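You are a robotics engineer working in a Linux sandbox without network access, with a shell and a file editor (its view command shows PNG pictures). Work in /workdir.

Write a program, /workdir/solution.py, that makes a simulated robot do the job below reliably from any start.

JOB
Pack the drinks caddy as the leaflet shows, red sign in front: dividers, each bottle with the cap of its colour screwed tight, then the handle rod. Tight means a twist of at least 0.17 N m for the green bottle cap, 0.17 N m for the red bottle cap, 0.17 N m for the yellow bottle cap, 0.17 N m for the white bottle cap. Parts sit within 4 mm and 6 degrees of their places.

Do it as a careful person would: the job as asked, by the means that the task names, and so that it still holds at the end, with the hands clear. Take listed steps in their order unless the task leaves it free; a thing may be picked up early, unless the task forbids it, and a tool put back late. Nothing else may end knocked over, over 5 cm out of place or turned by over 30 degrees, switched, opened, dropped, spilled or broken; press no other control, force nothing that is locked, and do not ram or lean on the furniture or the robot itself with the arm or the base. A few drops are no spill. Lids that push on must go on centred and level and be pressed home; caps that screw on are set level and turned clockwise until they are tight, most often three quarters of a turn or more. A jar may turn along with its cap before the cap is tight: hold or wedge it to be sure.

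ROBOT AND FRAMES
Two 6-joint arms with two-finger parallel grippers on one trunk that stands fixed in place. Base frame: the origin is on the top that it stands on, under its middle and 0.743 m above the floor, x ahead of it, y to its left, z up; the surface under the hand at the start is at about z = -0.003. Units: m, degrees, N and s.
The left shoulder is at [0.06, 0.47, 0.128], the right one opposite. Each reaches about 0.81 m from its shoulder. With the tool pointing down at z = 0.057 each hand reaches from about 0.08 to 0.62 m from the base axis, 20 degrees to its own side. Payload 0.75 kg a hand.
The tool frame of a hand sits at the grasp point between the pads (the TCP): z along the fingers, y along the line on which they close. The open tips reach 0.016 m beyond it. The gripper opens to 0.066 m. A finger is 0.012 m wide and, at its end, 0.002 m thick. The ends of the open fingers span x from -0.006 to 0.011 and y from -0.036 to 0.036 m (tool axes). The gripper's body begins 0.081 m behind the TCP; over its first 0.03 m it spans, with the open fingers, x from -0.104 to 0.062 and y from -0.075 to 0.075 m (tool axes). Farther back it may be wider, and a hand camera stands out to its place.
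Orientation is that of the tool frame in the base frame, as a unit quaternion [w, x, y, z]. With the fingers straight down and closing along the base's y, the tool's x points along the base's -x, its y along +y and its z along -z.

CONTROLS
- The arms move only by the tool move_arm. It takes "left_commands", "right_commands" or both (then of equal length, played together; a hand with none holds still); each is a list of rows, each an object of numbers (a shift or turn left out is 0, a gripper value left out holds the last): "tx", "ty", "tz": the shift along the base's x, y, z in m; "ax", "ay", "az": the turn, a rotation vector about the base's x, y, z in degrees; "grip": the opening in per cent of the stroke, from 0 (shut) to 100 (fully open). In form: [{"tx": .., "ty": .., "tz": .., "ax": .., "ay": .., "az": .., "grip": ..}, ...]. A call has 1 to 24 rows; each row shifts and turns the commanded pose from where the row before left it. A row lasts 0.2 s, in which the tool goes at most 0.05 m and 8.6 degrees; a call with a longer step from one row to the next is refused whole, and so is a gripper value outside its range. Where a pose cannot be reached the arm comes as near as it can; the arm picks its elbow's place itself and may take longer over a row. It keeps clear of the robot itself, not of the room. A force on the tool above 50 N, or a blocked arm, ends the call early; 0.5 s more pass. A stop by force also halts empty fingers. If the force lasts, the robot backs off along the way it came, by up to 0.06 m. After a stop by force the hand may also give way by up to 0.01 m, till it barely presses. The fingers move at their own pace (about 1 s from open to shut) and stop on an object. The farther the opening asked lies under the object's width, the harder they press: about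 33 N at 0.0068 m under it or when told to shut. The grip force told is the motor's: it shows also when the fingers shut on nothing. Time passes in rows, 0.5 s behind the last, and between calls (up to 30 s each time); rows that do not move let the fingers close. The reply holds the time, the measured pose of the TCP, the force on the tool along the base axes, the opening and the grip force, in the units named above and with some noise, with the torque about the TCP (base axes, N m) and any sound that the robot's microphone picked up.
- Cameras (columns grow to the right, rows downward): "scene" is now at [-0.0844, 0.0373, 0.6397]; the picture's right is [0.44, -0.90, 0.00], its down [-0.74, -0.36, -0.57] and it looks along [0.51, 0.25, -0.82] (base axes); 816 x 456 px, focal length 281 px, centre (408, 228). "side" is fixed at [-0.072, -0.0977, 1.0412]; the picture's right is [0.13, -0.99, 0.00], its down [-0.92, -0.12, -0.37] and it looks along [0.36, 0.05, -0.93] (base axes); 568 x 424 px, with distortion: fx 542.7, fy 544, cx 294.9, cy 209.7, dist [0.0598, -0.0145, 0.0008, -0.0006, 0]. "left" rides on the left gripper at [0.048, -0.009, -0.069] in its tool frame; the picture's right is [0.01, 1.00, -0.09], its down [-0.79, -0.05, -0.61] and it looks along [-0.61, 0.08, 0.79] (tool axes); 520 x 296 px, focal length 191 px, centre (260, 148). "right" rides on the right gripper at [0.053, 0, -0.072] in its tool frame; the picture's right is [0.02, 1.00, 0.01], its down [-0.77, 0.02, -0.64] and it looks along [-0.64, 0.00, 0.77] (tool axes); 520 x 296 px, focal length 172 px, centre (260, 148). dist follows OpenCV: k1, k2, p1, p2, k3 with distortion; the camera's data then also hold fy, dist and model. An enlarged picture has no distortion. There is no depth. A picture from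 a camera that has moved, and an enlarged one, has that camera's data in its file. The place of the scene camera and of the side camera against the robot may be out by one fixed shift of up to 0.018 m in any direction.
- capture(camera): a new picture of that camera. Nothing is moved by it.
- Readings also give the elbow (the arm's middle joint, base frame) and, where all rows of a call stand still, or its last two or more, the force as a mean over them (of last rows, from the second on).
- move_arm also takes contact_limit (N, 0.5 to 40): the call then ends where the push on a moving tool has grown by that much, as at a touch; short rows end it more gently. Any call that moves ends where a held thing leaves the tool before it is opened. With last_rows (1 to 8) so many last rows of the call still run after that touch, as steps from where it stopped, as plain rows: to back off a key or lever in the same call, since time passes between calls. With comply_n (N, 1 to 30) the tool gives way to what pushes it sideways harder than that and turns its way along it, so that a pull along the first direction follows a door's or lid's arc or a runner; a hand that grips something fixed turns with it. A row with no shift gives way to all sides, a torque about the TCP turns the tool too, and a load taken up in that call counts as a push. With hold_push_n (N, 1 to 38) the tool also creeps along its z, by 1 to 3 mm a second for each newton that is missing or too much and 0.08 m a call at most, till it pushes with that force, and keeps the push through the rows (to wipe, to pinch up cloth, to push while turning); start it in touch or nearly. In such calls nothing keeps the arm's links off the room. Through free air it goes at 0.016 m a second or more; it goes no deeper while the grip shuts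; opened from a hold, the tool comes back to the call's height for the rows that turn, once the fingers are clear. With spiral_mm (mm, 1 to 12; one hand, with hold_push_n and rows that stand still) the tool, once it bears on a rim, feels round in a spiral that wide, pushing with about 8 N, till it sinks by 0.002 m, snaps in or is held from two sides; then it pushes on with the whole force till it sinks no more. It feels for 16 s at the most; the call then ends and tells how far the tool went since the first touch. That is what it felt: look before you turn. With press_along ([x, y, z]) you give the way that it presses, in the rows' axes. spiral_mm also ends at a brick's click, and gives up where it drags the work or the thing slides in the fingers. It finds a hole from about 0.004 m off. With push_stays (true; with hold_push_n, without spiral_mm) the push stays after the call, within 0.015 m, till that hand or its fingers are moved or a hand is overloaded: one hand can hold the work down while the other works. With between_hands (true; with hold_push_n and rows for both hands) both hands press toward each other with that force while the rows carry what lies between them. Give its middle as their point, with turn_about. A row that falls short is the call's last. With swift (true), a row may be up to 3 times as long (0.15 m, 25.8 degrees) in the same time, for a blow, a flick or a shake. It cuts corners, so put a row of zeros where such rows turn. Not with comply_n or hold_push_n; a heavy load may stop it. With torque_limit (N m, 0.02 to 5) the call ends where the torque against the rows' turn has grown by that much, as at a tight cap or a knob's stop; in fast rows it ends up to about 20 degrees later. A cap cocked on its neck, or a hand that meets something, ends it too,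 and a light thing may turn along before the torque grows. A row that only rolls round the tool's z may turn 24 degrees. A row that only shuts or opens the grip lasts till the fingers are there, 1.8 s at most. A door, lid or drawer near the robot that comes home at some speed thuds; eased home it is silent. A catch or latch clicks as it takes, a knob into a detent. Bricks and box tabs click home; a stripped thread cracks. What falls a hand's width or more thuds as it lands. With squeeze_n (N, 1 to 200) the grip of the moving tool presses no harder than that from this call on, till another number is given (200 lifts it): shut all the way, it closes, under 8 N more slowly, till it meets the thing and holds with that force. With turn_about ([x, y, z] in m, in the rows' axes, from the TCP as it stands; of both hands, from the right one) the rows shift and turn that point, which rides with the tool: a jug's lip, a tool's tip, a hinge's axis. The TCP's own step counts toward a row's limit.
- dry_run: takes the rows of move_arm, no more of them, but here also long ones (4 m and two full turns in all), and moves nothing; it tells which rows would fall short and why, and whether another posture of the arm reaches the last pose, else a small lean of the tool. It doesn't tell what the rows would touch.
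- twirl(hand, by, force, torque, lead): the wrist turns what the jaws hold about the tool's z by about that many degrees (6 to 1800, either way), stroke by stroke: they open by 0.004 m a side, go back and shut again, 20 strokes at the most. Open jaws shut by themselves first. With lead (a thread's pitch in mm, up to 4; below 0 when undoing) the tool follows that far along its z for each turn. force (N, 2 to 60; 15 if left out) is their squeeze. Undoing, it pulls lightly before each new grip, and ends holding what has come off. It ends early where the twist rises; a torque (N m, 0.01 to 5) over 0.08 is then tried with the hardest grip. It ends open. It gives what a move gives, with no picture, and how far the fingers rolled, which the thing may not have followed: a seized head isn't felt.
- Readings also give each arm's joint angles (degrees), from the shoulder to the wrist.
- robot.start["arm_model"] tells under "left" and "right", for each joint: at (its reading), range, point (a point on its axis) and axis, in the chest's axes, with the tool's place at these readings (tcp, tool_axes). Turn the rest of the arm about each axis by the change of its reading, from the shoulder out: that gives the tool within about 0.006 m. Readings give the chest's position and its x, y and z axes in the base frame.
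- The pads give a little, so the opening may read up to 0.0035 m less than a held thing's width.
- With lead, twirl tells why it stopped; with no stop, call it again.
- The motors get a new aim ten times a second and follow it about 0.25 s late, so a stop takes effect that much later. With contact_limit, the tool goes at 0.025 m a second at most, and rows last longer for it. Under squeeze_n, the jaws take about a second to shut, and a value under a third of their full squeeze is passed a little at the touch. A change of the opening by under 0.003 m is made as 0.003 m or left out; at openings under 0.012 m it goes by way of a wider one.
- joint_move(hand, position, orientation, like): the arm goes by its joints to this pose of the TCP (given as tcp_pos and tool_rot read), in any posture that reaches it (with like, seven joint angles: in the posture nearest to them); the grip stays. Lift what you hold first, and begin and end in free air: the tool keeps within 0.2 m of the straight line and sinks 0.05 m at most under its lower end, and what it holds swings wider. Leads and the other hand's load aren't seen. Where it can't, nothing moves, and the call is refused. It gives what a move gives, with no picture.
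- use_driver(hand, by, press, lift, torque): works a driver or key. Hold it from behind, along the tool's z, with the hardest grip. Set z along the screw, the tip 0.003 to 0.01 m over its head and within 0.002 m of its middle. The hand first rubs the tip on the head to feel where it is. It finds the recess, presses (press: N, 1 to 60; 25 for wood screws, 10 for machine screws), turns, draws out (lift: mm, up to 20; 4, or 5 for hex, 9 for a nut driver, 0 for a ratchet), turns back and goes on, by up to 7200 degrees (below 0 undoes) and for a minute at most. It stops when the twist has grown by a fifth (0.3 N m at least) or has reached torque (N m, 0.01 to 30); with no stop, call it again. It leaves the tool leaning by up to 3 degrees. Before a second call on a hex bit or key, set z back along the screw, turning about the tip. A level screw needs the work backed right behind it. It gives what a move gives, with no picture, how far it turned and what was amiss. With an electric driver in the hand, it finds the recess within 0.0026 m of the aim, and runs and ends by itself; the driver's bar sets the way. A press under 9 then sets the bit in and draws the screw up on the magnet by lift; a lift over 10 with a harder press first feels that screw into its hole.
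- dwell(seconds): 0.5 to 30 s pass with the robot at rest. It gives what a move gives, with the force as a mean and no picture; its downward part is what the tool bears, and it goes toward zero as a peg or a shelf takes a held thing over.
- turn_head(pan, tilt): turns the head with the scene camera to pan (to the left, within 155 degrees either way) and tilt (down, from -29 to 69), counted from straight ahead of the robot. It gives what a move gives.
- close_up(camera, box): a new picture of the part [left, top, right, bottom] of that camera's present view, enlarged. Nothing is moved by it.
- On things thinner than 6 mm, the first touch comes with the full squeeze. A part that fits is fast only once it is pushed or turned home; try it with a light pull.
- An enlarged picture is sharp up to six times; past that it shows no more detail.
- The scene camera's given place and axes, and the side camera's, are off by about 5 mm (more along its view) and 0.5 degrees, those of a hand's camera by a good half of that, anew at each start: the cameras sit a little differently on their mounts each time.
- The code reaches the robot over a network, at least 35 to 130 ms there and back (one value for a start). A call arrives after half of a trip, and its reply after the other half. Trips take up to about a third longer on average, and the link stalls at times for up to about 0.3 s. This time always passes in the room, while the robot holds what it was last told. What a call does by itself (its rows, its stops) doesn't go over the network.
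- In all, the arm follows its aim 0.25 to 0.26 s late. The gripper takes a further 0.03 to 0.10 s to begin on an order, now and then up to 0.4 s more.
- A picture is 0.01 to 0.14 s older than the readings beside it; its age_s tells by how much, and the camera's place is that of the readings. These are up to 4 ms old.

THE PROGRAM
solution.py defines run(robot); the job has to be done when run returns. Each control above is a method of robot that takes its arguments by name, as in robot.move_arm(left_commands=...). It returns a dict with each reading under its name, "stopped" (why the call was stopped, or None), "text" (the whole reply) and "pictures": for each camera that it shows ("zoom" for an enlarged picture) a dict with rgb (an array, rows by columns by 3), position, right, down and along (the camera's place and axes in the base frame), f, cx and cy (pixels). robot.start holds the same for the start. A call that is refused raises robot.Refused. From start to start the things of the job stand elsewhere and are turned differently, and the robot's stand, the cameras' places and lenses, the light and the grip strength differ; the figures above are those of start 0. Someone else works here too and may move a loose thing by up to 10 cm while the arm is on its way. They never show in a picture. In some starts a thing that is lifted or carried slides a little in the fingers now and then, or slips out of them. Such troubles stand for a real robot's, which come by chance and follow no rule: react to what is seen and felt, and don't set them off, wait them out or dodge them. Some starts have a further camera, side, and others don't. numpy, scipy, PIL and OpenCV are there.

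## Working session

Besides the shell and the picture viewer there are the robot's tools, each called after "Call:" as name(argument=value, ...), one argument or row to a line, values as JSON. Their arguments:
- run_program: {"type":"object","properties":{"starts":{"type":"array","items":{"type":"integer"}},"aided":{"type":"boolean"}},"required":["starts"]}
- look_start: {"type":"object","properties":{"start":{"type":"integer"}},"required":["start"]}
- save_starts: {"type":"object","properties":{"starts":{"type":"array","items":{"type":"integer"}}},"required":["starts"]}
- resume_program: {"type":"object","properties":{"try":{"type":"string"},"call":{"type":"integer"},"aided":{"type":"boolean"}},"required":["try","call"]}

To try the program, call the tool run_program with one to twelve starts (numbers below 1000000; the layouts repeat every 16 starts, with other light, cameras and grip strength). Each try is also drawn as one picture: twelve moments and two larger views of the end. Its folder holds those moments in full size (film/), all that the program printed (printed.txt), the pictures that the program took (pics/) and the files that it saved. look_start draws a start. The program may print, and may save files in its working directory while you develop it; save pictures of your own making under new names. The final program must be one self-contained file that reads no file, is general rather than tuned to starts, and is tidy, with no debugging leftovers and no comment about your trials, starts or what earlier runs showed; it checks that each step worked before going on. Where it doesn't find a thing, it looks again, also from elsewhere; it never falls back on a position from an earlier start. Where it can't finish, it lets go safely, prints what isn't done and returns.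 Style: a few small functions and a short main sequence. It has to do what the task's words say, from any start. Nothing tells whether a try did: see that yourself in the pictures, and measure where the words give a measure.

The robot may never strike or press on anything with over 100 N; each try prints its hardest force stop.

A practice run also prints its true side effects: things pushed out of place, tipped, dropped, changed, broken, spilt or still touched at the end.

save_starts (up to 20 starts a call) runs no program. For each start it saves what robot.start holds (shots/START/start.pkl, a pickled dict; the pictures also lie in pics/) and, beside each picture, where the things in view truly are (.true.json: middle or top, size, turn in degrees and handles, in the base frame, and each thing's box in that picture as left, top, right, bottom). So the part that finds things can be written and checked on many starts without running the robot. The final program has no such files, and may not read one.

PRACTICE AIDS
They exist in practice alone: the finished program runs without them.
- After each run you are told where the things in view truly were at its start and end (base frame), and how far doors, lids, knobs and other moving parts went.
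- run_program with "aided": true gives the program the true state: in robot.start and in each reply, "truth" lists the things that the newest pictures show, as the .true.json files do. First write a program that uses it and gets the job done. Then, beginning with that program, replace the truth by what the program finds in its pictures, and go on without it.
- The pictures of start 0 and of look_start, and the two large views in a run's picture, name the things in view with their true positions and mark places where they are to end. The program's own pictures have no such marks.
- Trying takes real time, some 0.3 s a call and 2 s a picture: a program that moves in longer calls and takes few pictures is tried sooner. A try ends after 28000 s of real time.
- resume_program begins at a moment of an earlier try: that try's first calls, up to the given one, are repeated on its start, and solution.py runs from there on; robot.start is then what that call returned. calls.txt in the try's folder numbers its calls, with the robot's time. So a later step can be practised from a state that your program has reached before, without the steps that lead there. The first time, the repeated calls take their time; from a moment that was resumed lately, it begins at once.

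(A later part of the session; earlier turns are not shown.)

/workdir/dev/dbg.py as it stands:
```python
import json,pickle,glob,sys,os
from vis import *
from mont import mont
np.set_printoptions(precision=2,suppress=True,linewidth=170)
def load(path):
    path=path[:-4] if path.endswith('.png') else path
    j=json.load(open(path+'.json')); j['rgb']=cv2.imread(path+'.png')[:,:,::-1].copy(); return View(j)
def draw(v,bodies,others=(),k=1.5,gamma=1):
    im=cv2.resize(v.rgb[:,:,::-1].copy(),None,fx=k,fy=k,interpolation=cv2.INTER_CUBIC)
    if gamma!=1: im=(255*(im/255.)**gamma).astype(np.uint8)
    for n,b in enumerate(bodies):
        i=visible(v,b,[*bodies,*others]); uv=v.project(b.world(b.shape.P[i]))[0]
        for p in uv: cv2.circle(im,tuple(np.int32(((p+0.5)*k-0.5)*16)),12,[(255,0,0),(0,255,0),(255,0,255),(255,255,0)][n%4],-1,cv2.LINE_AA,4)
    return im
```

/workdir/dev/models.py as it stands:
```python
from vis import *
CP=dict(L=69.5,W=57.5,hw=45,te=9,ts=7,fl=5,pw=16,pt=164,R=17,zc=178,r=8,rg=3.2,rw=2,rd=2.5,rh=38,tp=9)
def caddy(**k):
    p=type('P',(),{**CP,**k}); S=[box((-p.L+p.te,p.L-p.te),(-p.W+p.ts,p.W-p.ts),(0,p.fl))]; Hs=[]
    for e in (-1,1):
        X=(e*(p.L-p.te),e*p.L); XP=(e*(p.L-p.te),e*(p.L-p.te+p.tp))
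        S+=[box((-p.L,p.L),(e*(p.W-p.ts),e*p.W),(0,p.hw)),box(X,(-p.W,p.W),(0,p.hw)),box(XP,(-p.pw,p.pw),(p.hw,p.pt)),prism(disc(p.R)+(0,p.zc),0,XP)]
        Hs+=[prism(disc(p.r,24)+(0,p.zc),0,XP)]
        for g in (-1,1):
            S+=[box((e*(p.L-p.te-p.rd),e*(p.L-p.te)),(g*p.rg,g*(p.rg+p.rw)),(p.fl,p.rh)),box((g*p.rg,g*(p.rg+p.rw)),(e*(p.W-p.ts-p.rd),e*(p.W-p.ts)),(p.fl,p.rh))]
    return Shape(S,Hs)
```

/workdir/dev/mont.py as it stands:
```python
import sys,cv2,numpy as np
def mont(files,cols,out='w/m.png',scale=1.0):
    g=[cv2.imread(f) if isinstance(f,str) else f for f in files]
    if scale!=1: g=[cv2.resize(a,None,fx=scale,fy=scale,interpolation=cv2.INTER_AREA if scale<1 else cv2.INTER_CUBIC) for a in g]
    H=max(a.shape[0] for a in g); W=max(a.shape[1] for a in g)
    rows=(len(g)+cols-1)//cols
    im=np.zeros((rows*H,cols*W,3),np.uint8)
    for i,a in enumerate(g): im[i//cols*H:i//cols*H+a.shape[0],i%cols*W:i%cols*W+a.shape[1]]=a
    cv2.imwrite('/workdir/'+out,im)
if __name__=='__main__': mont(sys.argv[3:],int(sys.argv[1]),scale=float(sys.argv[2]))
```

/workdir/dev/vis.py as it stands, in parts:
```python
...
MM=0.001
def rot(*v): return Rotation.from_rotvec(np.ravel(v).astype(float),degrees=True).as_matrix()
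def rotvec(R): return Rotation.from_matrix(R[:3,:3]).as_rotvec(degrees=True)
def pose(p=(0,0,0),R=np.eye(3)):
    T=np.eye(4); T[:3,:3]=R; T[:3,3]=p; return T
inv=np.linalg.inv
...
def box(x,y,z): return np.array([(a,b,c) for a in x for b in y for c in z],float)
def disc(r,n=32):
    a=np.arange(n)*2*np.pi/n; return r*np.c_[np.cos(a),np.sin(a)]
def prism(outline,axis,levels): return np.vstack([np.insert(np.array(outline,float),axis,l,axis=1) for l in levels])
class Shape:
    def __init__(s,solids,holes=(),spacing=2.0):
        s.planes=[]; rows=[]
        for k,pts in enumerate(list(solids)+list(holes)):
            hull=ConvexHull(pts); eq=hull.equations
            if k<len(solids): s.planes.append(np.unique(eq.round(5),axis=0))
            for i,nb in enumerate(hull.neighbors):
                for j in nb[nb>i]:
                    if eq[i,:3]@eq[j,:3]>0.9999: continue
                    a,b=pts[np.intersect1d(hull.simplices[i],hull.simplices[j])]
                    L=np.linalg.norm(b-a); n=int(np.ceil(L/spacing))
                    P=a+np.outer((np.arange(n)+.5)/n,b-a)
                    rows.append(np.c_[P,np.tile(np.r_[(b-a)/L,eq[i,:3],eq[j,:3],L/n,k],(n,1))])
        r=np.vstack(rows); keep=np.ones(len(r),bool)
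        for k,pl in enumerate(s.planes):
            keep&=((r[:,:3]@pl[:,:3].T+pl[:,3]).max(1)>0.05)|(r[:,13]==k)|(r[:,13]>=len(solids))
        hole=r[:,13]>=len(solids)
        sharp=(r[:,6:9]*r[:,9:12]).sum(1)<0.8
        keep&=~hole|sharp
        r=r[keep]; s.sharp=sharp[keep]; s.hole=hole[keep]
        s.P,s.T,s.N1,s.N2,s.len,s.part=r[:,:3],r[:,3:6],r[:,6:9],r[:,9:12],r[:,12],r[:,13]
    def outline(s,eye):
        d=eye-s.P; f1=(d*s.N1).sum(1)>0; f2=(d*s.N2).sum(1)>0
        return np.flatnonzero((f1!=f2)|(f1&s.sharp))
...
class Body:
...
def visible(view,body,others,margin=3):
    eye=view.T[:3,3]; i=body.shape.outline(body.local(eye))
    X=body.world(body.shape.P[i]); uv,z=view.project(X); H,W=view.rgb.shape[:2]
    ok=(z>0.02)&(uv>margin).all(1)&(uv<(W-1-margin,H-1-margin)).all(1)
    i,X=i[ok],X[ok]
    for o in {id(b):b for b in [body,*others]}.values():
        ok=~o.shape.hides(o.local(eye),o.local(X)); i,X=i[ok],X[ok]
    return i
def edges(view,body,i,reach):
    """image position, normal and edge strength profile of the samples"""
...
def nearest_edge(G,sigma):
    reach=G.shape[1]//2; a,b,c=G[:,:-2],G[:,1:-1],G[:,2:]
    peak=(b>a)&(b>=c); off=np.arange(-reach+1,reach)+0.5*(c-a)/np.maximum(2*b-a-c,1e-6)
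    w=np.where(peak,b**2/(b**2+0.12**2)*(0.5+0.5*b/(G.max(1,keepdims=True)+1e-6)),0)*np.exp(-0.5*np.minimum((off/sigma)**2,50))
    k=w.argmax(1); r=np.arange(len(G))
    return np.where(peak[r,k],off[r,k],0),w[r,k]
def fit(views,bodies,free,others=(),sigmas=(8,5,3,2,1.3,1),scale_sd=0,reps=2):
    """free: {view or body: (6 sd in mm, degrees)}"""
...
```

View /workdir/w/m.png

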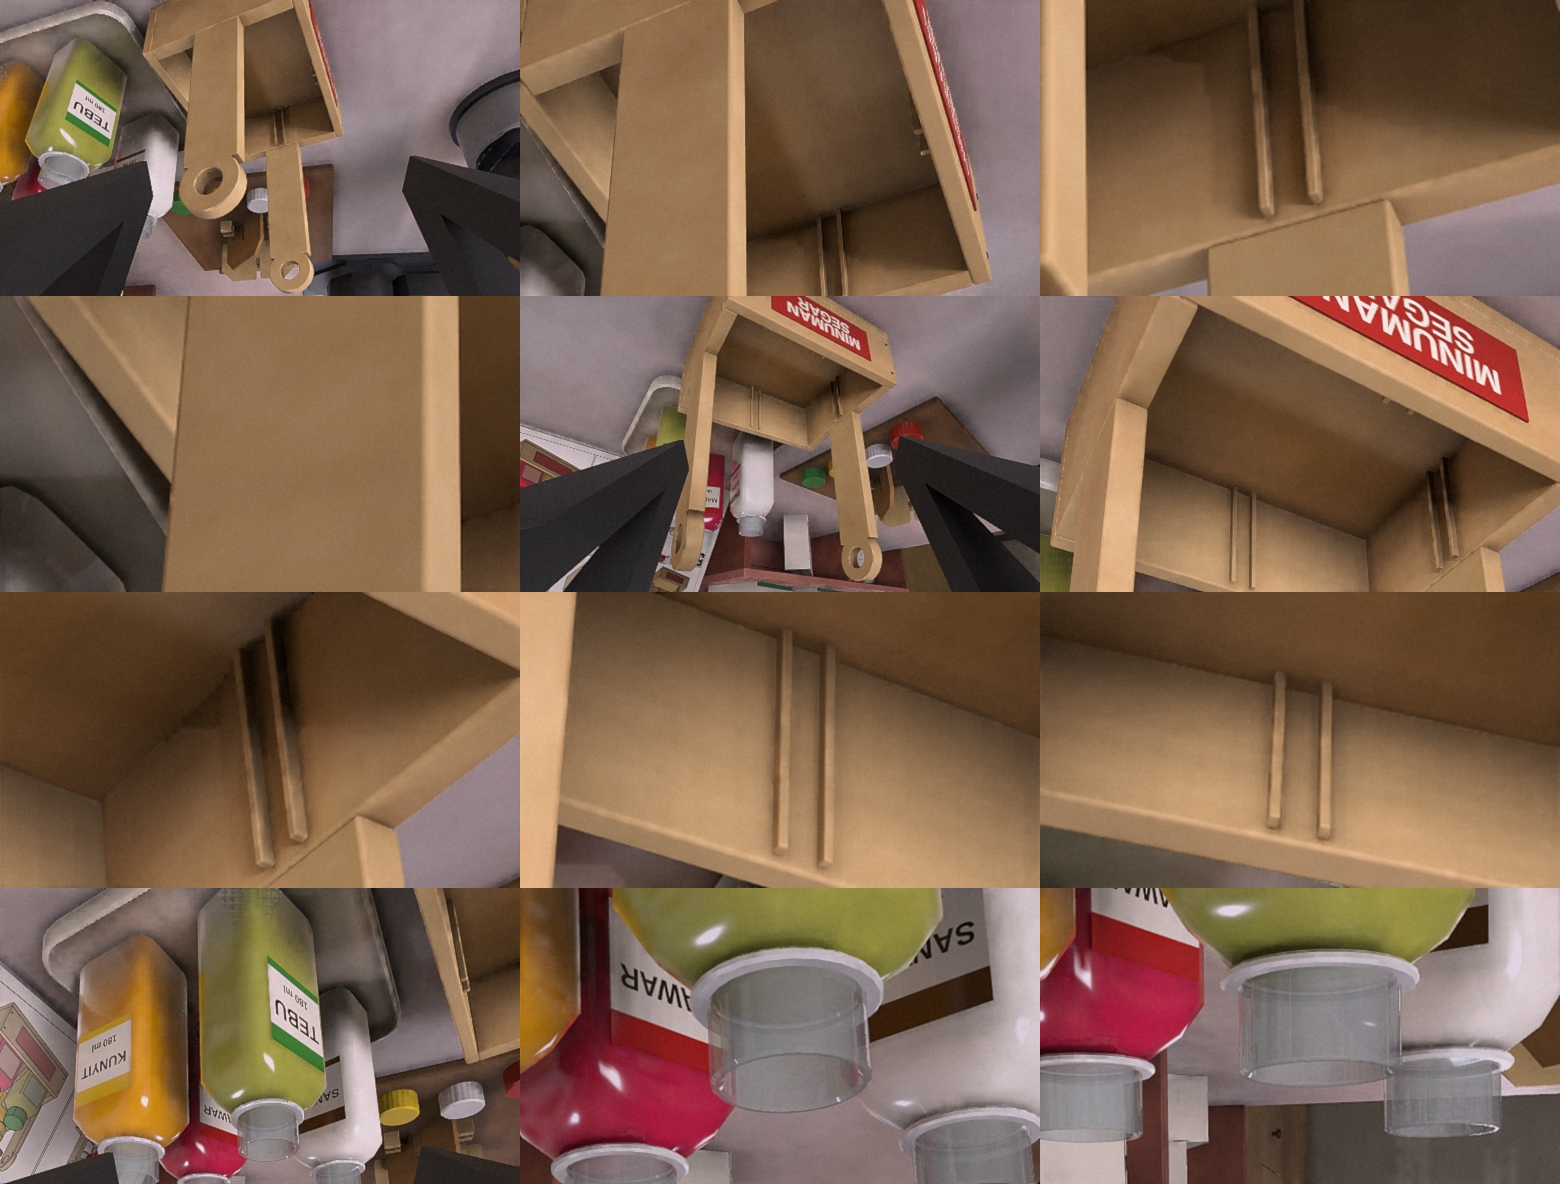

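```bash
cd /workdir/dev; python3 - <<'E'
s=open('vis.py').read()
old=s[s.index("        r=np.vstack(rows)"):s.index("    def outline")]
new='''        r=np.vstack(rows); P,N1,N2=r[:,:3],r[:,6:9],r[:,9:12]
        hole=r[:,13]>=len(solids); sharp=(N1*N2).sum(1)<0.8
        def filled(a,b):
            Q=P+0.1*(a*N1+b*N2)
            return np.any([((Q@pl[:,:3].T+pl[:,3]).max(1)<0)&(r[:,13]!=k) for k,pl in enumerate(s.planes)],axis=0)
        a,b,c=filled(1,-1),filled(-1,1),filled(1,1)
        inner=sharp&c&(a!=b)
        keep=np.where(hole,sharp,~(a|b|c)|inner)
        r[inner&a&~hole,6:9]*=-1; r[inner&b&~hole,9:12]*=-1
        r=r[keep]; s.sharp=sharp[keep]; s.hole=hole[keep]
        s.P,s.T,s.N1,s.N2,s.len,s.part=r[:,:3],r[:,3:6],r[:,6:9],r[:,9:12],r[:,12],r[:,13]
'''
s=s.replace(old,new); open('vis.py','w').write(s)
E
cat >> dbg.py <<'E'
from scipy.spatial import cKDTree
def fitshape(make,par,names,groups,others=lambda v:(),sigmas=(6,4,3,2,2,1.5,1.5,1,1),camsd=[8,8,8,4,4,4],psd=3):
    """groups: list of (views sharing one camera pose, [bodies]); bodies get the shape"""
    par=dict(par); p0=dict(par)
    for sigma in sigmas:
        sh=make(**par); D=[]
        key=lambda s:np.c_[s.P,3*(s.N1+s.N2),3*abs(s.T)]
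        for n in names:
            s2=make(**{**par,n:par[n]+0.02}); d,j=cKDTree(key(s2)).query(key(sh)); dp=(s2.P[j]-sh.P)
            dp-=sh.T*(dp*sh.T).sum(1)[:,None]; dp[np.linalg.norm(dp,axis=1)>0.06]=0; D.append(dp/0.02)
        D=np.stack(D,-1); m=len(names); N=m+6*len(groups)
        sd=np.r_[[psd]*m,np.tile(np.array(camsd,float)*([MM]*3+[np.pi/180]*3),len(groups))]
        A=np.diag(sd**-2.); y=np.zeros(N); y[:m]=[(p0[n]-par[n])/psd**2 for n in names]; tot=0
        for k,(vs,bs) in enumerate(groups):
            for b in bs: b.shape=sh
            for v in vs:
              for b in bs:
                i=visible(v,b,[*bs,*others(v)])
                if not len(i): continue
                sg=sigma*max(1,v.f/600)
                X,uv,z,n,G,L=edges(v,b,i,int(2.5*sg+2)); r,w=nearest_edge(G,sg); tot+=(w*L).sum()
                g=(np.c_[n,-((uv-v.c)*n).sum(1)/v.f]*(v.f/z)[:,None])@v.T[:3,:3].T
                J=np.zeros((len(i),N)); J[:,:m]=np.einsum('ia,iap->ip',g@b.T[:3,:3]*b.scale*MM,D[i])
                J[:,m+6*k:m+6*k+6]=-np.c_[g,np.cross(X-v.T[:3,3],g)]
                w=w*L/sg**2; A+=J.T@(J*w[:,None]); y+=J.T@(w*r)
        d=sd*np.linalg.solve(A*np.outer(sd,sd),y*sd)
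        for k,n in enumerate(names): par[n]+=d[k]
        for k,(vs,bs) in enumerate(groups):
            e=d[m+6*k:m+6*k+6]; T=vs[0].T
            for v in vs: v.T=pose(T[:3,3]+e[:3],rot(np.degrees(e[3:]))@T[:3,:3])
    print(round(tot),{n:round(float(par[n]),2) for n in par})
    return par
def groups_of(run,lo,hi):
    G=[]
    for f in sorted(glob.glob(f'/workdir/runs/{run}/pics/*.png')):
        n=int(os.path.basename(f)[:3])
        if lo<=n<=hi:
            v=load(f); v.name=os.path.basename(f)[:-4]
            if 'zoom' in f: G[-1].append(v)
            else: G.append([v])
    return G
E
cat >> models.py <<'E'
def fingers(g,grow=0):
    S=[]
    for e in (-1,1):
        P=[]
        for h,x0,x1,y0,y1 in ((-16,-3.5,8.5,0,2),(38,-20,25,3,24),(60,-29,34,5,26),(81,-20,25,5,26)):
            P+=[box((x0-grow,x1+grow),(e*(g/2+y0-grow),e*(g/2+y1+grow)),(-h+grow*(h<0),))]
        S.append(np.vstack(P))
    return Shape(S,spacing=10)
E
cat > t1.py <<'E'
from dbg import *
from models import *
CP.update(hw=42,ts=6,pw=15,R=16,zc=179,r=7.8,fl=5,rh=39,rg=3.3)
c=Body(caddy(),pose((0.261,-0.075,-0.009),rot(0,0,-69)),1.0)
G=groups_of('006_start9',3,36)
log=pickle.load(open('../runs/006_start9/log.pkl','rb'))
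Mr=pose(np.array([0.0466,-0.0037,-0.0709]),np.array([[-0.0115, -0.8374, -0.5465],[ 0.9996, -0.0238,  0.0155],[-0.026 , -0.546 ,  0.8374]]))
F=fingers(66,3)
oth=lambda v:[Body(F,v.T@inv(Mr))] if v.T[2,3]<0.5 else []
for g in G:
    v=g[0]; fit([v],[c],{v:[8,8,8,4,4,4]},oth(v),sigmas=(12,10,8,5,3,2,1.3,1))
    for u in g: u.T=v.T
par=CP
for it in range(2):
    par=fitshape(caddy,par,[n for n in CP if n not in('L',)],[(g,[c]) for g in G],oth)
for g in G: v=g[0]; print(v.name,(v.T-v.given)[:3,3]*1000,rotvec(v.T@inv(v.given)))
mont([draw(v,[c],oth(v)) for v in (G[1][1],G[1][3],G[3][1],G[3][2],G[3][4],G[5][1])],2)
E
python3 t1.py
```

```text
6220 {'L': 69.5, 'W': 56.95, 'hw': 42.34, 'te': 9.15, 'ts': 6.12, 'fl': 3.16, 'pw': 15.64, 'pt': 159.61, 'R': 16.06, 'zc': 174.35, 'r': 9.44, 'rg': 3.63, 'rw': 0.06, 'rd': 2.68, 'rh': 40.44, 'tp': 9.03}
6593 {'L': 69.5, 'W': 56.8, 'hw': 42.44, 'te': 9.12, 'ts': 6.14, 'fl': 1.5, 'pw': 15.5, 'pt': 156.72, 'R': 15.8, 'zc': 172.01, 'r': 11.72, 'rg': 3.52, 'rw': 0.01, 'rd': 2.79, 'rh': 40.56, 'tp': 8.97}
003_scene [ -1.63  -6.5  -18.33] [-0.19  1.14 -0.56]
006_right [  2.89  -1.22 -14.43] [1.07 0.95 0.45]
013_right [ 3.74  1.57 -9.21] [0.9  0.61 0.14]
019_right [ 2.83 -0.51 -8.23] [-0.72  1.56 -0.39]
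025_right [ 1.73 -0.63 -9.17] [-0.25  1.47 -0.07]
032_right [ 3.47  2.32 -9.23] [0.68 0.33 0.52]
```

View /workdir/w/m.png

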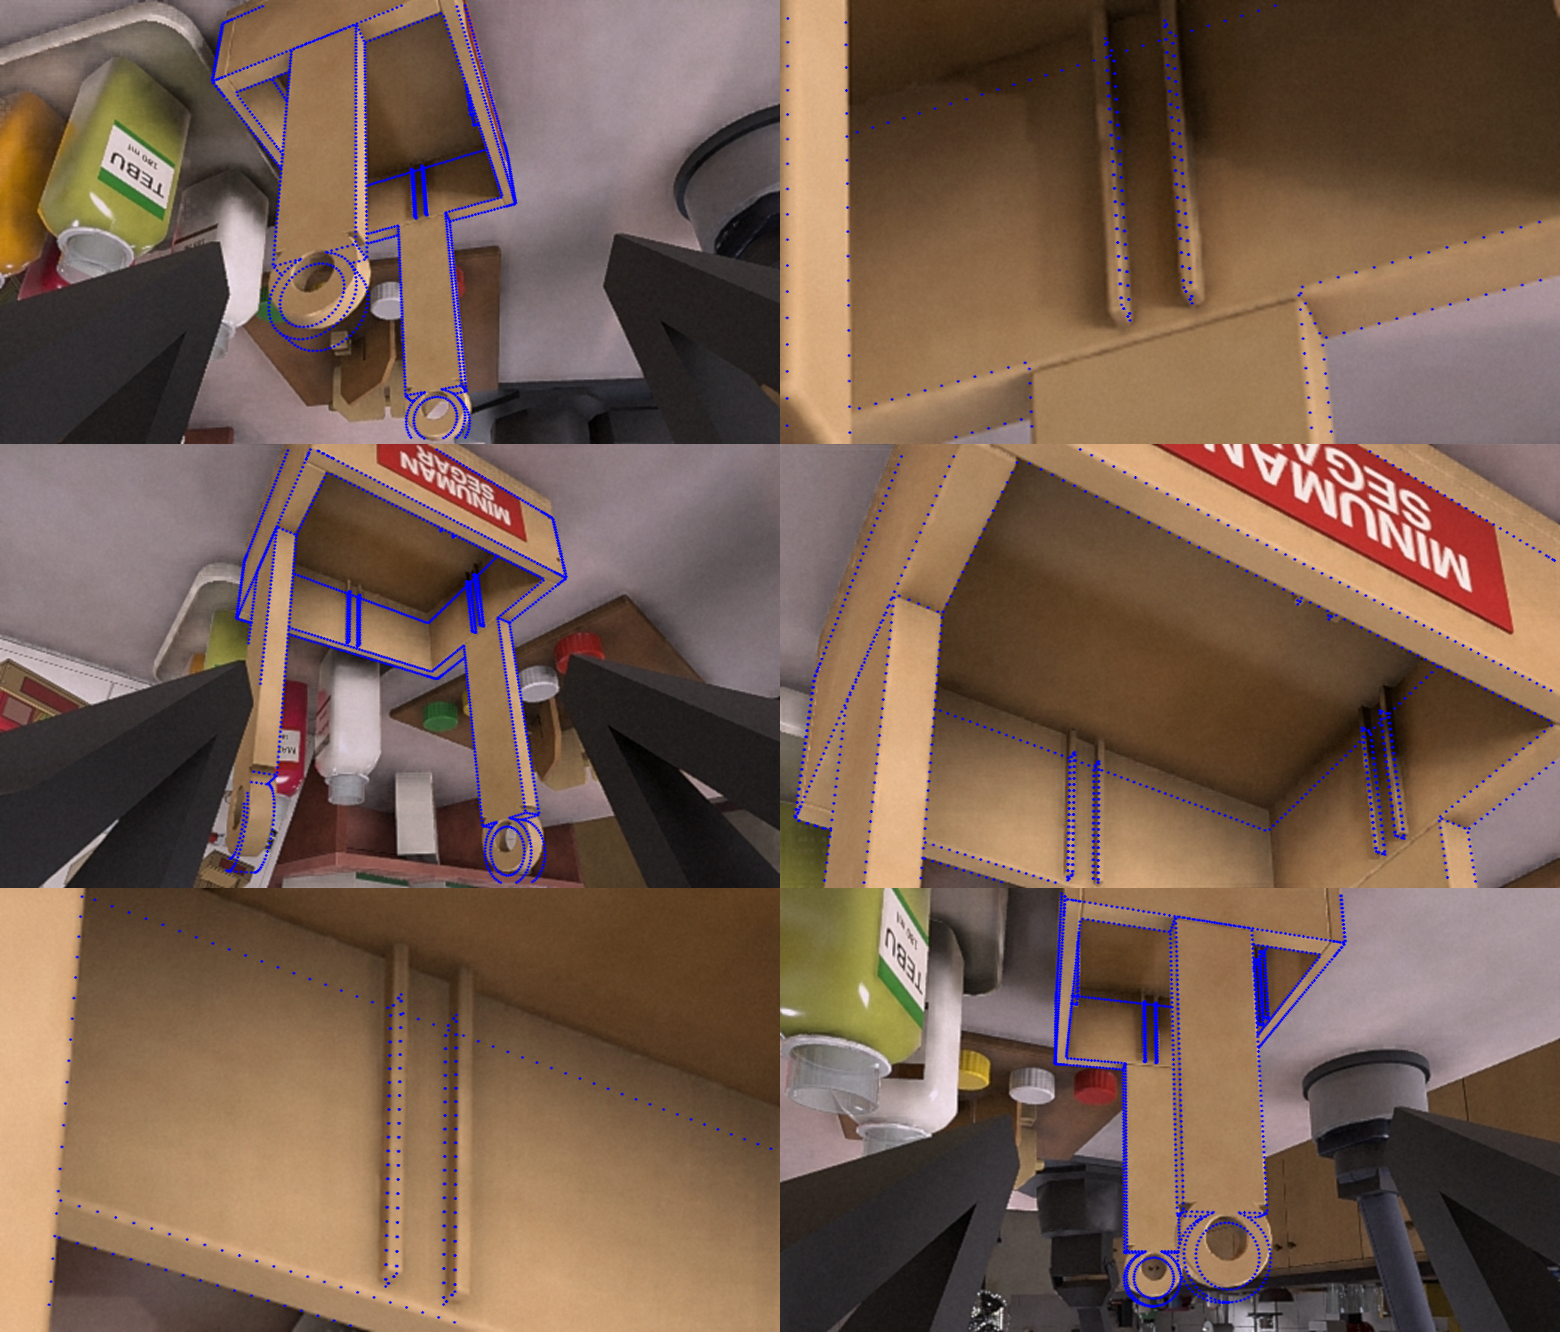

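```bash
cd /workdir/dev; sed -i 's/^CP.update.*/CP.update(W=57,hw=51,ts=6,pw=15.5,R=16,zc=179,r=7.8,fl=6,rh=49,rg=3.0,pt=165)/' t1.py; sed -i "s/not in('L',)/not in('L','zc','rw')/" t1.py; python3 t1.py
```

```text
7147 {'L': 69.5, 'W': 56.98, 'hw': 55.21, 'te': 9.11, 'ts': 6.32, 'fl': 7.94, 'pw': 15.53, 'pt': 166.56, 'R': 16.73, 'zc': 179.0, 'r': 7.59, 'rg': 3.18, 'rw': 2.0, 'rd': 2.67, 'rh': 53.42, 'tp': 9.0}
7163 {'L': 69.5, 'W': 56.98, 'hw': 55.23, 'te': 9.11, 'ts': 6.32, 'fl': 7.97, 'pw': 15.53, 'pt': 166.58, 'R': 16.73, 'zc': 179.0, 'r': 7.59, 'rg': 3.18, 'rw': 2.0, 'rd': 2.67, 'rh': 53.42, 'tp': 9.0}
003_scene [ -8.3   -6.71 -10.52] [-0.21  0.45 -0.49]
006_right [2.91 1.03 3.6 ] [0.13 1.07 0.35]
013_right [3.59 1.26 3.98] [0.86 0.62 0.12]
019_right [ 1.76 -0.81  3.29] [-0.52  1.23 -0.5 ]
025_right [ 1.3  -1.43  3.19] [-0.09  1.34 -0.  ]
032_right [3.86 2.2  3.55] [0.64 0.44 0.53]
```

View /workdir/w/m.png

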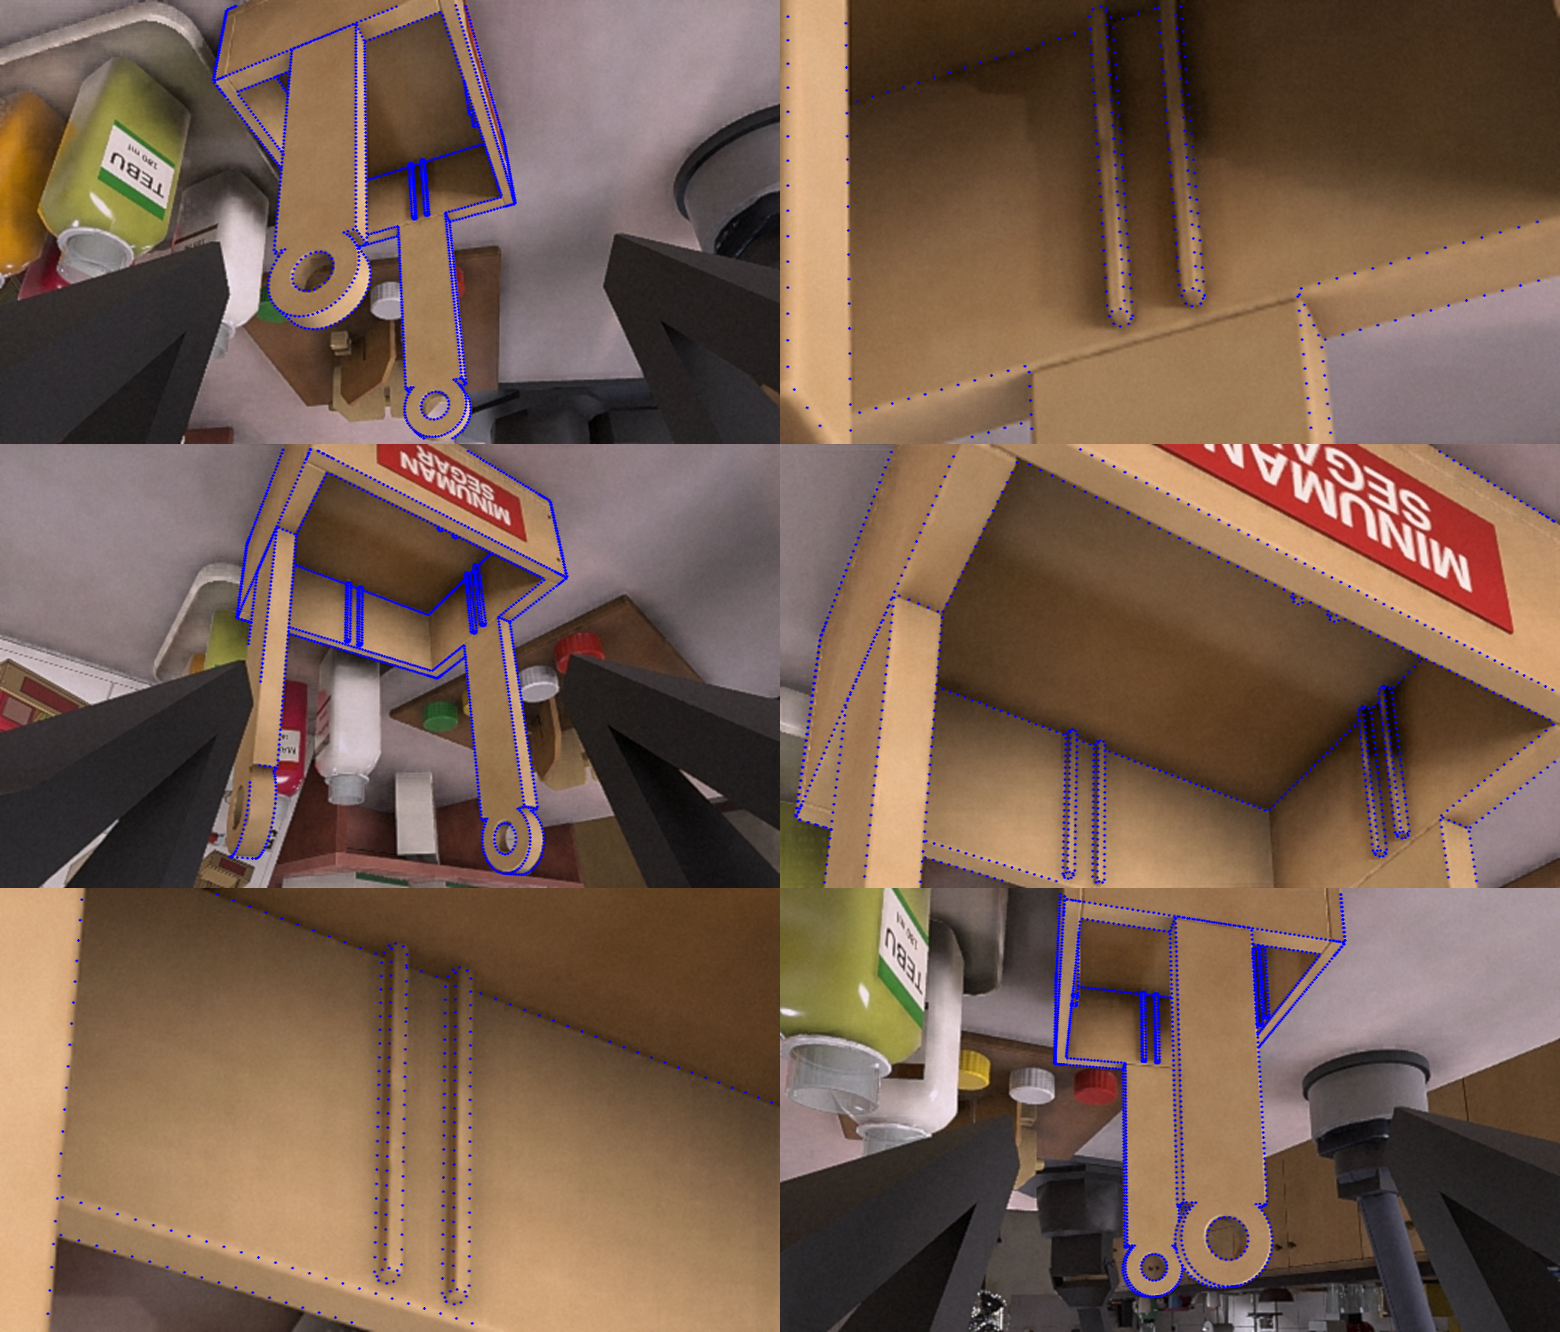

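```bash
cd /workdir/dev; sed -i 's/^CP=.*/CP=dict(L=69.5,W=57,hw=55.2,te=9.1,ts=6.3,fl=8,pw=15.5,pt=166.5,R=16.7,zc=179,r=7.6,rg=3.2,rw=2,rd=2.7,rh=53.4,tp=9.05)/' models.py; cat > t2.py <<'E'
from dbg import *
from models import *
c=Body(caddy(),pose((0.261,-0.075,-0.009),rot(0,0,-69)),1.0)
M={'right':pose(np.array([0.0466,-0.0037,-0.0709]),np.array([[-0.0115, -0.8374, -0.5465],[ 0.9996, -0.0238,  0.0155],[-0.026 , -0.546 ,  0.8374]])),
'left':pose([ 0.0486, -0.0013, -0.0755], np.array([[ 0.0896, -0.7997, -0.5938],[ 0.9945,  0.0383,  0.0984],[-0.0559, -0.5993,  0.7986]]))}
F=fingers(66,3)
for g in groups_of('006_start9',6,36)+groups_of('006_start9',54,68)+groups_of('006_start9',99,109):
    v=g[0]; h=v.name.split('_')[1]; oth=[Body(F,v.T@inv(M[h]))]
    sc=fit([v],[c],{v:[8,8,8,4,4,4]},oth,sigmas=(12,10,8,5,3,2,1.3,1,1))
    A=v.T@inv(M[h]); B=v.given@inv(M[h])
    print(v.name,np.array(list(sc.values())).round(),'tcp err',(A-B)[:3,3]*1000,'rot',rotvec(A@inv(B)),'| tool frame',(inv(B)@A)[:3,3]*1000,rotvec(inv(B)@A))
P='../runs/006_start9/pics/'
mont([P+f'{n:03d}_zoom.png' for n in (73,74,77,81,82,86,90,95,96)],3)
E
python3 t2.py
```

```text
006_right [[175. 268.]] tcp err [1.69 0.15 4.23] rot [0.21 1.   0.32] | tool frame [-2.12 -1.73 -3.64] [-1.03 -0.2   0.19]
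013_right [[211. 301.]] tcp err [3.32 0.72 5.22] rot [0.43 0.43 0.36] | tool frame [-4.79 -3.27 -2.27] [-0.58 -0.38  0.17]
019_right [[219. 320.]] tcp err [ 1.24 -2.14  2.04] rot [-0.25  1.27 -0.35] | tool frame [-0.39 -2.34 -2.16] [-0.51  0.99  0.75]
025_right [[171. 263.]] tcp err [-0.35 -2.6   1.57] rot [ 0.07  1.22 -0.01] | tool frame [ 1.52 -1.94 -1.81] [-0.76  0.95  0.12]
032_right [[204. 309.]] tcp err [2.61 1.54 4.67] rot [0.46 0.38 0.33] | tool frame [-3.2  -3.01 -3.41] [-0.28 -0.6  -0.19]
054_right [[216. 325.]] tcp err [-0.97 -2.02  2.74] rot [0.37 1.16 0.21] | tool frame [-0.21 -2.27 -2.71] [ 0.25  1.19 -0.23]
056_right [[176. 264.]] tcp err [-0.72 -1.8   2.71] rot [0.31 1.49 0.01] | tool frame [ 0.71 -1.84 -2.69] [-0.3   1.5  -0.03]
059_right [[150. 231.]] tcp err [-0.51 -1.29  2.88] rot [0.2  1.49 0.07] | tool frame [ 1.11 -0.87 -2.87] [-0.92  1.19 -0.07]
061_right [[142. 218.]] tcp err [ 0.51 -1.19  2.26] rot [0.1  1.27 0.16] | tool frame [ 0.81 -1.01 -2.26] [-1.15  0.55 -0.17]
063_right [[111. 218.]] tcp err [ 0.03  5.09 12.74] rot [-4.88  2.11 -0.75] | tool frame [ -4.94   0.31 -12.8 ] [-2.11  4.87  0.85]
065_right [[156. 239.]] tcp err [ 0.66 -0.95  2.34] rot [0.06 1.28 0.17] | tool frame [ 0.53 -1.02 -2.34] [-1.14  0.59 -0.18]
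068_right [[147. 230.]] tcp err [-0.43 -1.51  3.08] rot [0.09 1.27 0.15] | tool frame [ 1.16 -1.09 -3.07] [-0.71  1.05 -0.16]
099_left [[109. 173.]] tcp err [0.86 1.02 3.64] rot [ 1.05 -1.35 -0.17] | tool frame [ 1.04  0.77 -3.65] [-1.36  1.05  0.14]
102_left [[135. 223.]] tcp err [0.94 1.11 3.78] rot [ 1.09 -1.16 -0.18] | tool frame [ 0.51  1.31 -3.8 ] [-1.55  0.37  0.16]
104_left [[ 84. 132.]] tcp err [2.02 1.86 3.87] rot [ 1.04 -0.89 -0.55] | tool frame [-0.79  2.61 -3.88] [-1.34 -0.24  0.55]
106_left [[120. 167.]] tcp err [2.08 2.62 2.23] rot [ 0.79 -0.98 -0.41] | tool frame [-2.07  2.64 -2.21] [-0.79 -0.97  0.41]
109_left [[134. 223.]] tcp err [0.48 1.43 3.63] rot [ 1.   -1.22 -0.11] | tool frame [ 1.03  1.08 -3.63] [-1.56  0.26  0.09]
```

View /workdir/w/m.png

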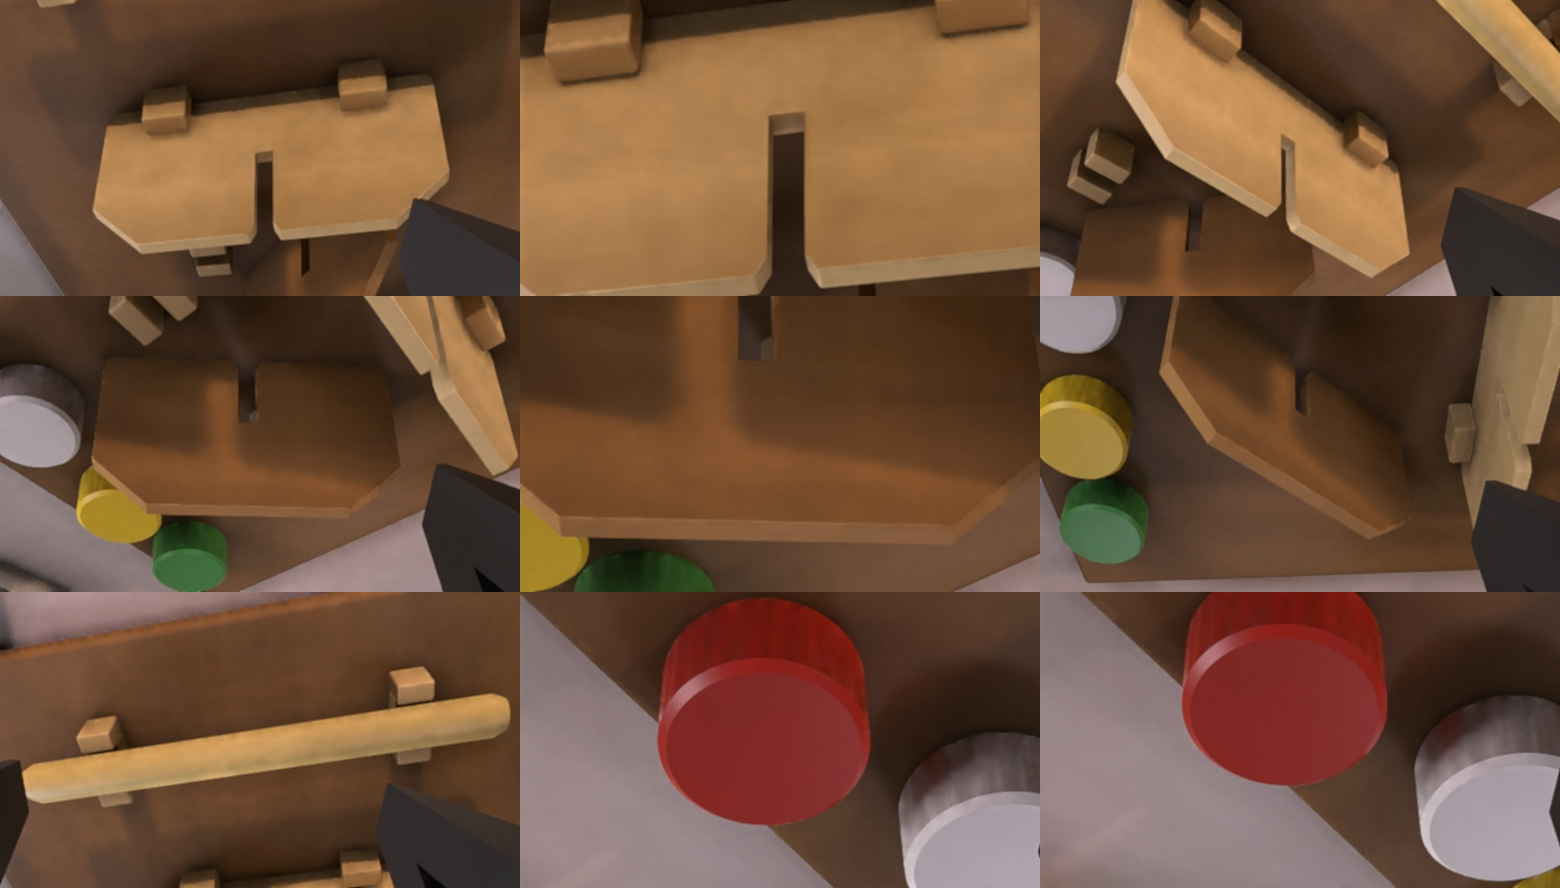

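```bash
cd /workdir/dev; cat >> models.py <<'E'
DP=dict(a=60,H=66,t=2.5,cx=14,cz=12,bx=2,bz=4,sw=3,sd=33,mx=2,mz=3)
def divider(top=True,**k):
    p=type('P',(),{**DP,**k}); S=[]
    for e in (-1,1):
        o=[(p.a-p.bx,0),(p.a,p.bz),(p.a,p.H-p.cz),(p.a-p.cx,p.H)]
        o+=[(p.sw+p.mx,p.H),(p.sw,p.H-p.mz),(p.sw,0)] if top else [(p.sw,p.H),(p.sw,p.mz),(p.sw+p.mx,0)]
        S.append(prism(np.array(o)*(e,1),1,(-p.t,p.t)))
    S.append(box((-p.sw,p.sw),(-p.t,p.t),(0,p.sd) if top else (p.sd,p.H)))
    return Shape(S)
BP=dict(a=25,b=20,c=5,hb=92,hs=107,rs=14,rc=16.5,hc=109.5,rn=13.5,H=124,bc=3,bz=4)
def bottle(**k):
    p=type('P',(),{**BP,**k})
    def octa(a,b,c): return [(x*u,y*v) for u in (-1,1) for v in (-1,1) for x,y in ((a,b-c),(a-0.3*c,b-0.3*c),(a-c,b))]
    return Shape([np.vstack([prism(octa(p.a-p.bc,p.b-p.bc,p.c),2,(0,)),prism(octa(p.a,p.b,p.c),2,(p.bz,p.hb)),prism(disc(p.rs,16),2,(p.hs,))]),prism(disc(p.rc),2,(p.hs,p.hc)),prism(disc(p.rn),2,(p.hc,p.H))])
KP=dict(r=17.5,H=18,c=1.3,cz=1.3)
def cap(**k):
    p=type('P',(),{**KP,**k})
    return Shape([np.vstack([prism(disc(p.r),2,(0,p.H-p.cz)),prism(disc(p.r-p.c),2,(p.H,))])])
RP=dict(a=83.5,r=6.8,c=1.5,cl=4)
def rod(**k):
    p=type('P',(),{**RP,**k})
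    return Shape([np.vstack([prism(disc(p.r,24),0,(-p.a+p.cl,p.a-p.cl)),prism(disc(p.r-p.c,24),0,(-p.a,p.a))])])
E
cat > t3.py <<'E'
from dbg import *
from models import *
M={'right':pose(np.array([0.0466,-0.0037,-0.0709]),np.array([[-0.0115, -0.8374, -0.5465],[ 0.9996, -0.0238,  0.0155],[-0.026 , -0.546 ,  0.8374]])),
'left':pose([ 0.0486, -0.0013, -0.0755], np.array([[ 0.0896, -0.7997, -0.5938],[ 0.9945,  0.0383,  0.0984],[-0.0559, -0.5993,  0.7986]]))}
F=fingers(66,3)
all_=dict(ld=Body(divider(),pose((0.268,0.274,0.001),rot(0,0,-172))),sd=Body(divider(False,a=50),pose((0.287,0.207,0.001),rot(0,0,57))),rod=Body(rod(),pose((0.258,0.343,0.019),rot(0,0,-172))))
for n,p in dict(g=(0.363,0.131),r=(0.216,0.107),y=(0.315,0.128),w=(0.261,0.132)).items(): all_[n]=Body(cap(),pose((*p,0.001)))
bs=[Body(bottle(),pose((x,y,-0.004),rot(0,0,a))) for x,y,a in ((0.402,-0.073,122),(0.456,0.002,123),(0.475,-0.059,17),(0.373,0.007,-154))]
def prep(lo,hi,h,bodies):
    G=groups_of('006_start9',lo,hi)
    for g in G:
        v=g[0]; E=pose((.001,.0015,.0035),rot(1,-1.2,-.2)) if h=='left' else pose((.002,0,.0035),rot(.3,1,.2))
        v.T=pose(v.T[:3,3]+E[:3,3],E[:3,:3]@v.T[:3,:3])
        fit([v],bodies,{v:[4,4,4,1,1,1]},[Body(F,v.T@inv(M[h]))],sigmas=(5,3,2,1.3,1))
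        for u in g: u.T=v.T
    return G
ims=[]
for key,lo,hi,make,par,names in (('ld',72,78,divider,DP,[n for n in DP if n not in 'aH']),('sd',80,87,lambda **k:divider(False,**k),{**DP,'a':50},[n for n in DP if n not in 'aH']),('rod',89,91,rod,RP,['r','c','cl']),('r',94,96,cap,KP,['c','cz','H'])):
    G=prep(lo,hi,'left',list(all_.values())); b=all_[key]
    oth=lambda v:[Body(F,v.T@inv(M['left']))]+[o for o in all_.values() if o is not b]
    par=fitshape(make,par,names,[(g,[b]) for g in G],oth,camsd=[3,3,3,1,1,1])
    b.shape=make(**par); ims.append(draw(G[0][1],[b],oth(G[0][1])))
G=prep(38,52,'right',bs); oth=lambda v:[Body(F,v.T@inv(M['right']))]
par=fitshape(bottle,BP,[n for n in BP if n not in 'abH'],[(g,bs) for g in G],oth)
ims+=[draw(v,bs,oth(v)) for v in (G[0][1],G[1][2])]
mont(ims,2)
E
python3 t3.py
```

```text
701 {'a': 60.0, 'H': 66.0, 't': 2.58, 'cx': 18.03, 'cz': 17.84, 'bx': 2.03, 'bz': 3.89, 'sw': 3.08, 'sd': 29.68, 'mx': 1.89, 'mz': 3.75}
549 {'a': 50.0, 'H': 66.0, 't': 2.6, 'cx': 18.04, 'cz': 18.04, 'bx': 1.68, 'bz': 3.4, 'sw': 3.05, 'sd': 30.13, 'mx': 1.98, 'mz': 4.25}
295 {'a': 83.5, 'r': 7.12, 'c': 1.83, 'cl': 3.87}
188 {'r': 17.5, 'H': 16.93, 'c': 1.05, 'cz': 1.39}
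2858 {'a': 25.0, 'b': 20.0, 'c': 6.48, 'hb': 91.53, 'hs': 107.68, 'rs': 16.23, 'rc': 16.63, 'hc': 107.9, 'rn': 12.89, 'H': 124.0, 'bc': 4.34, 'bz': 2.91}
```

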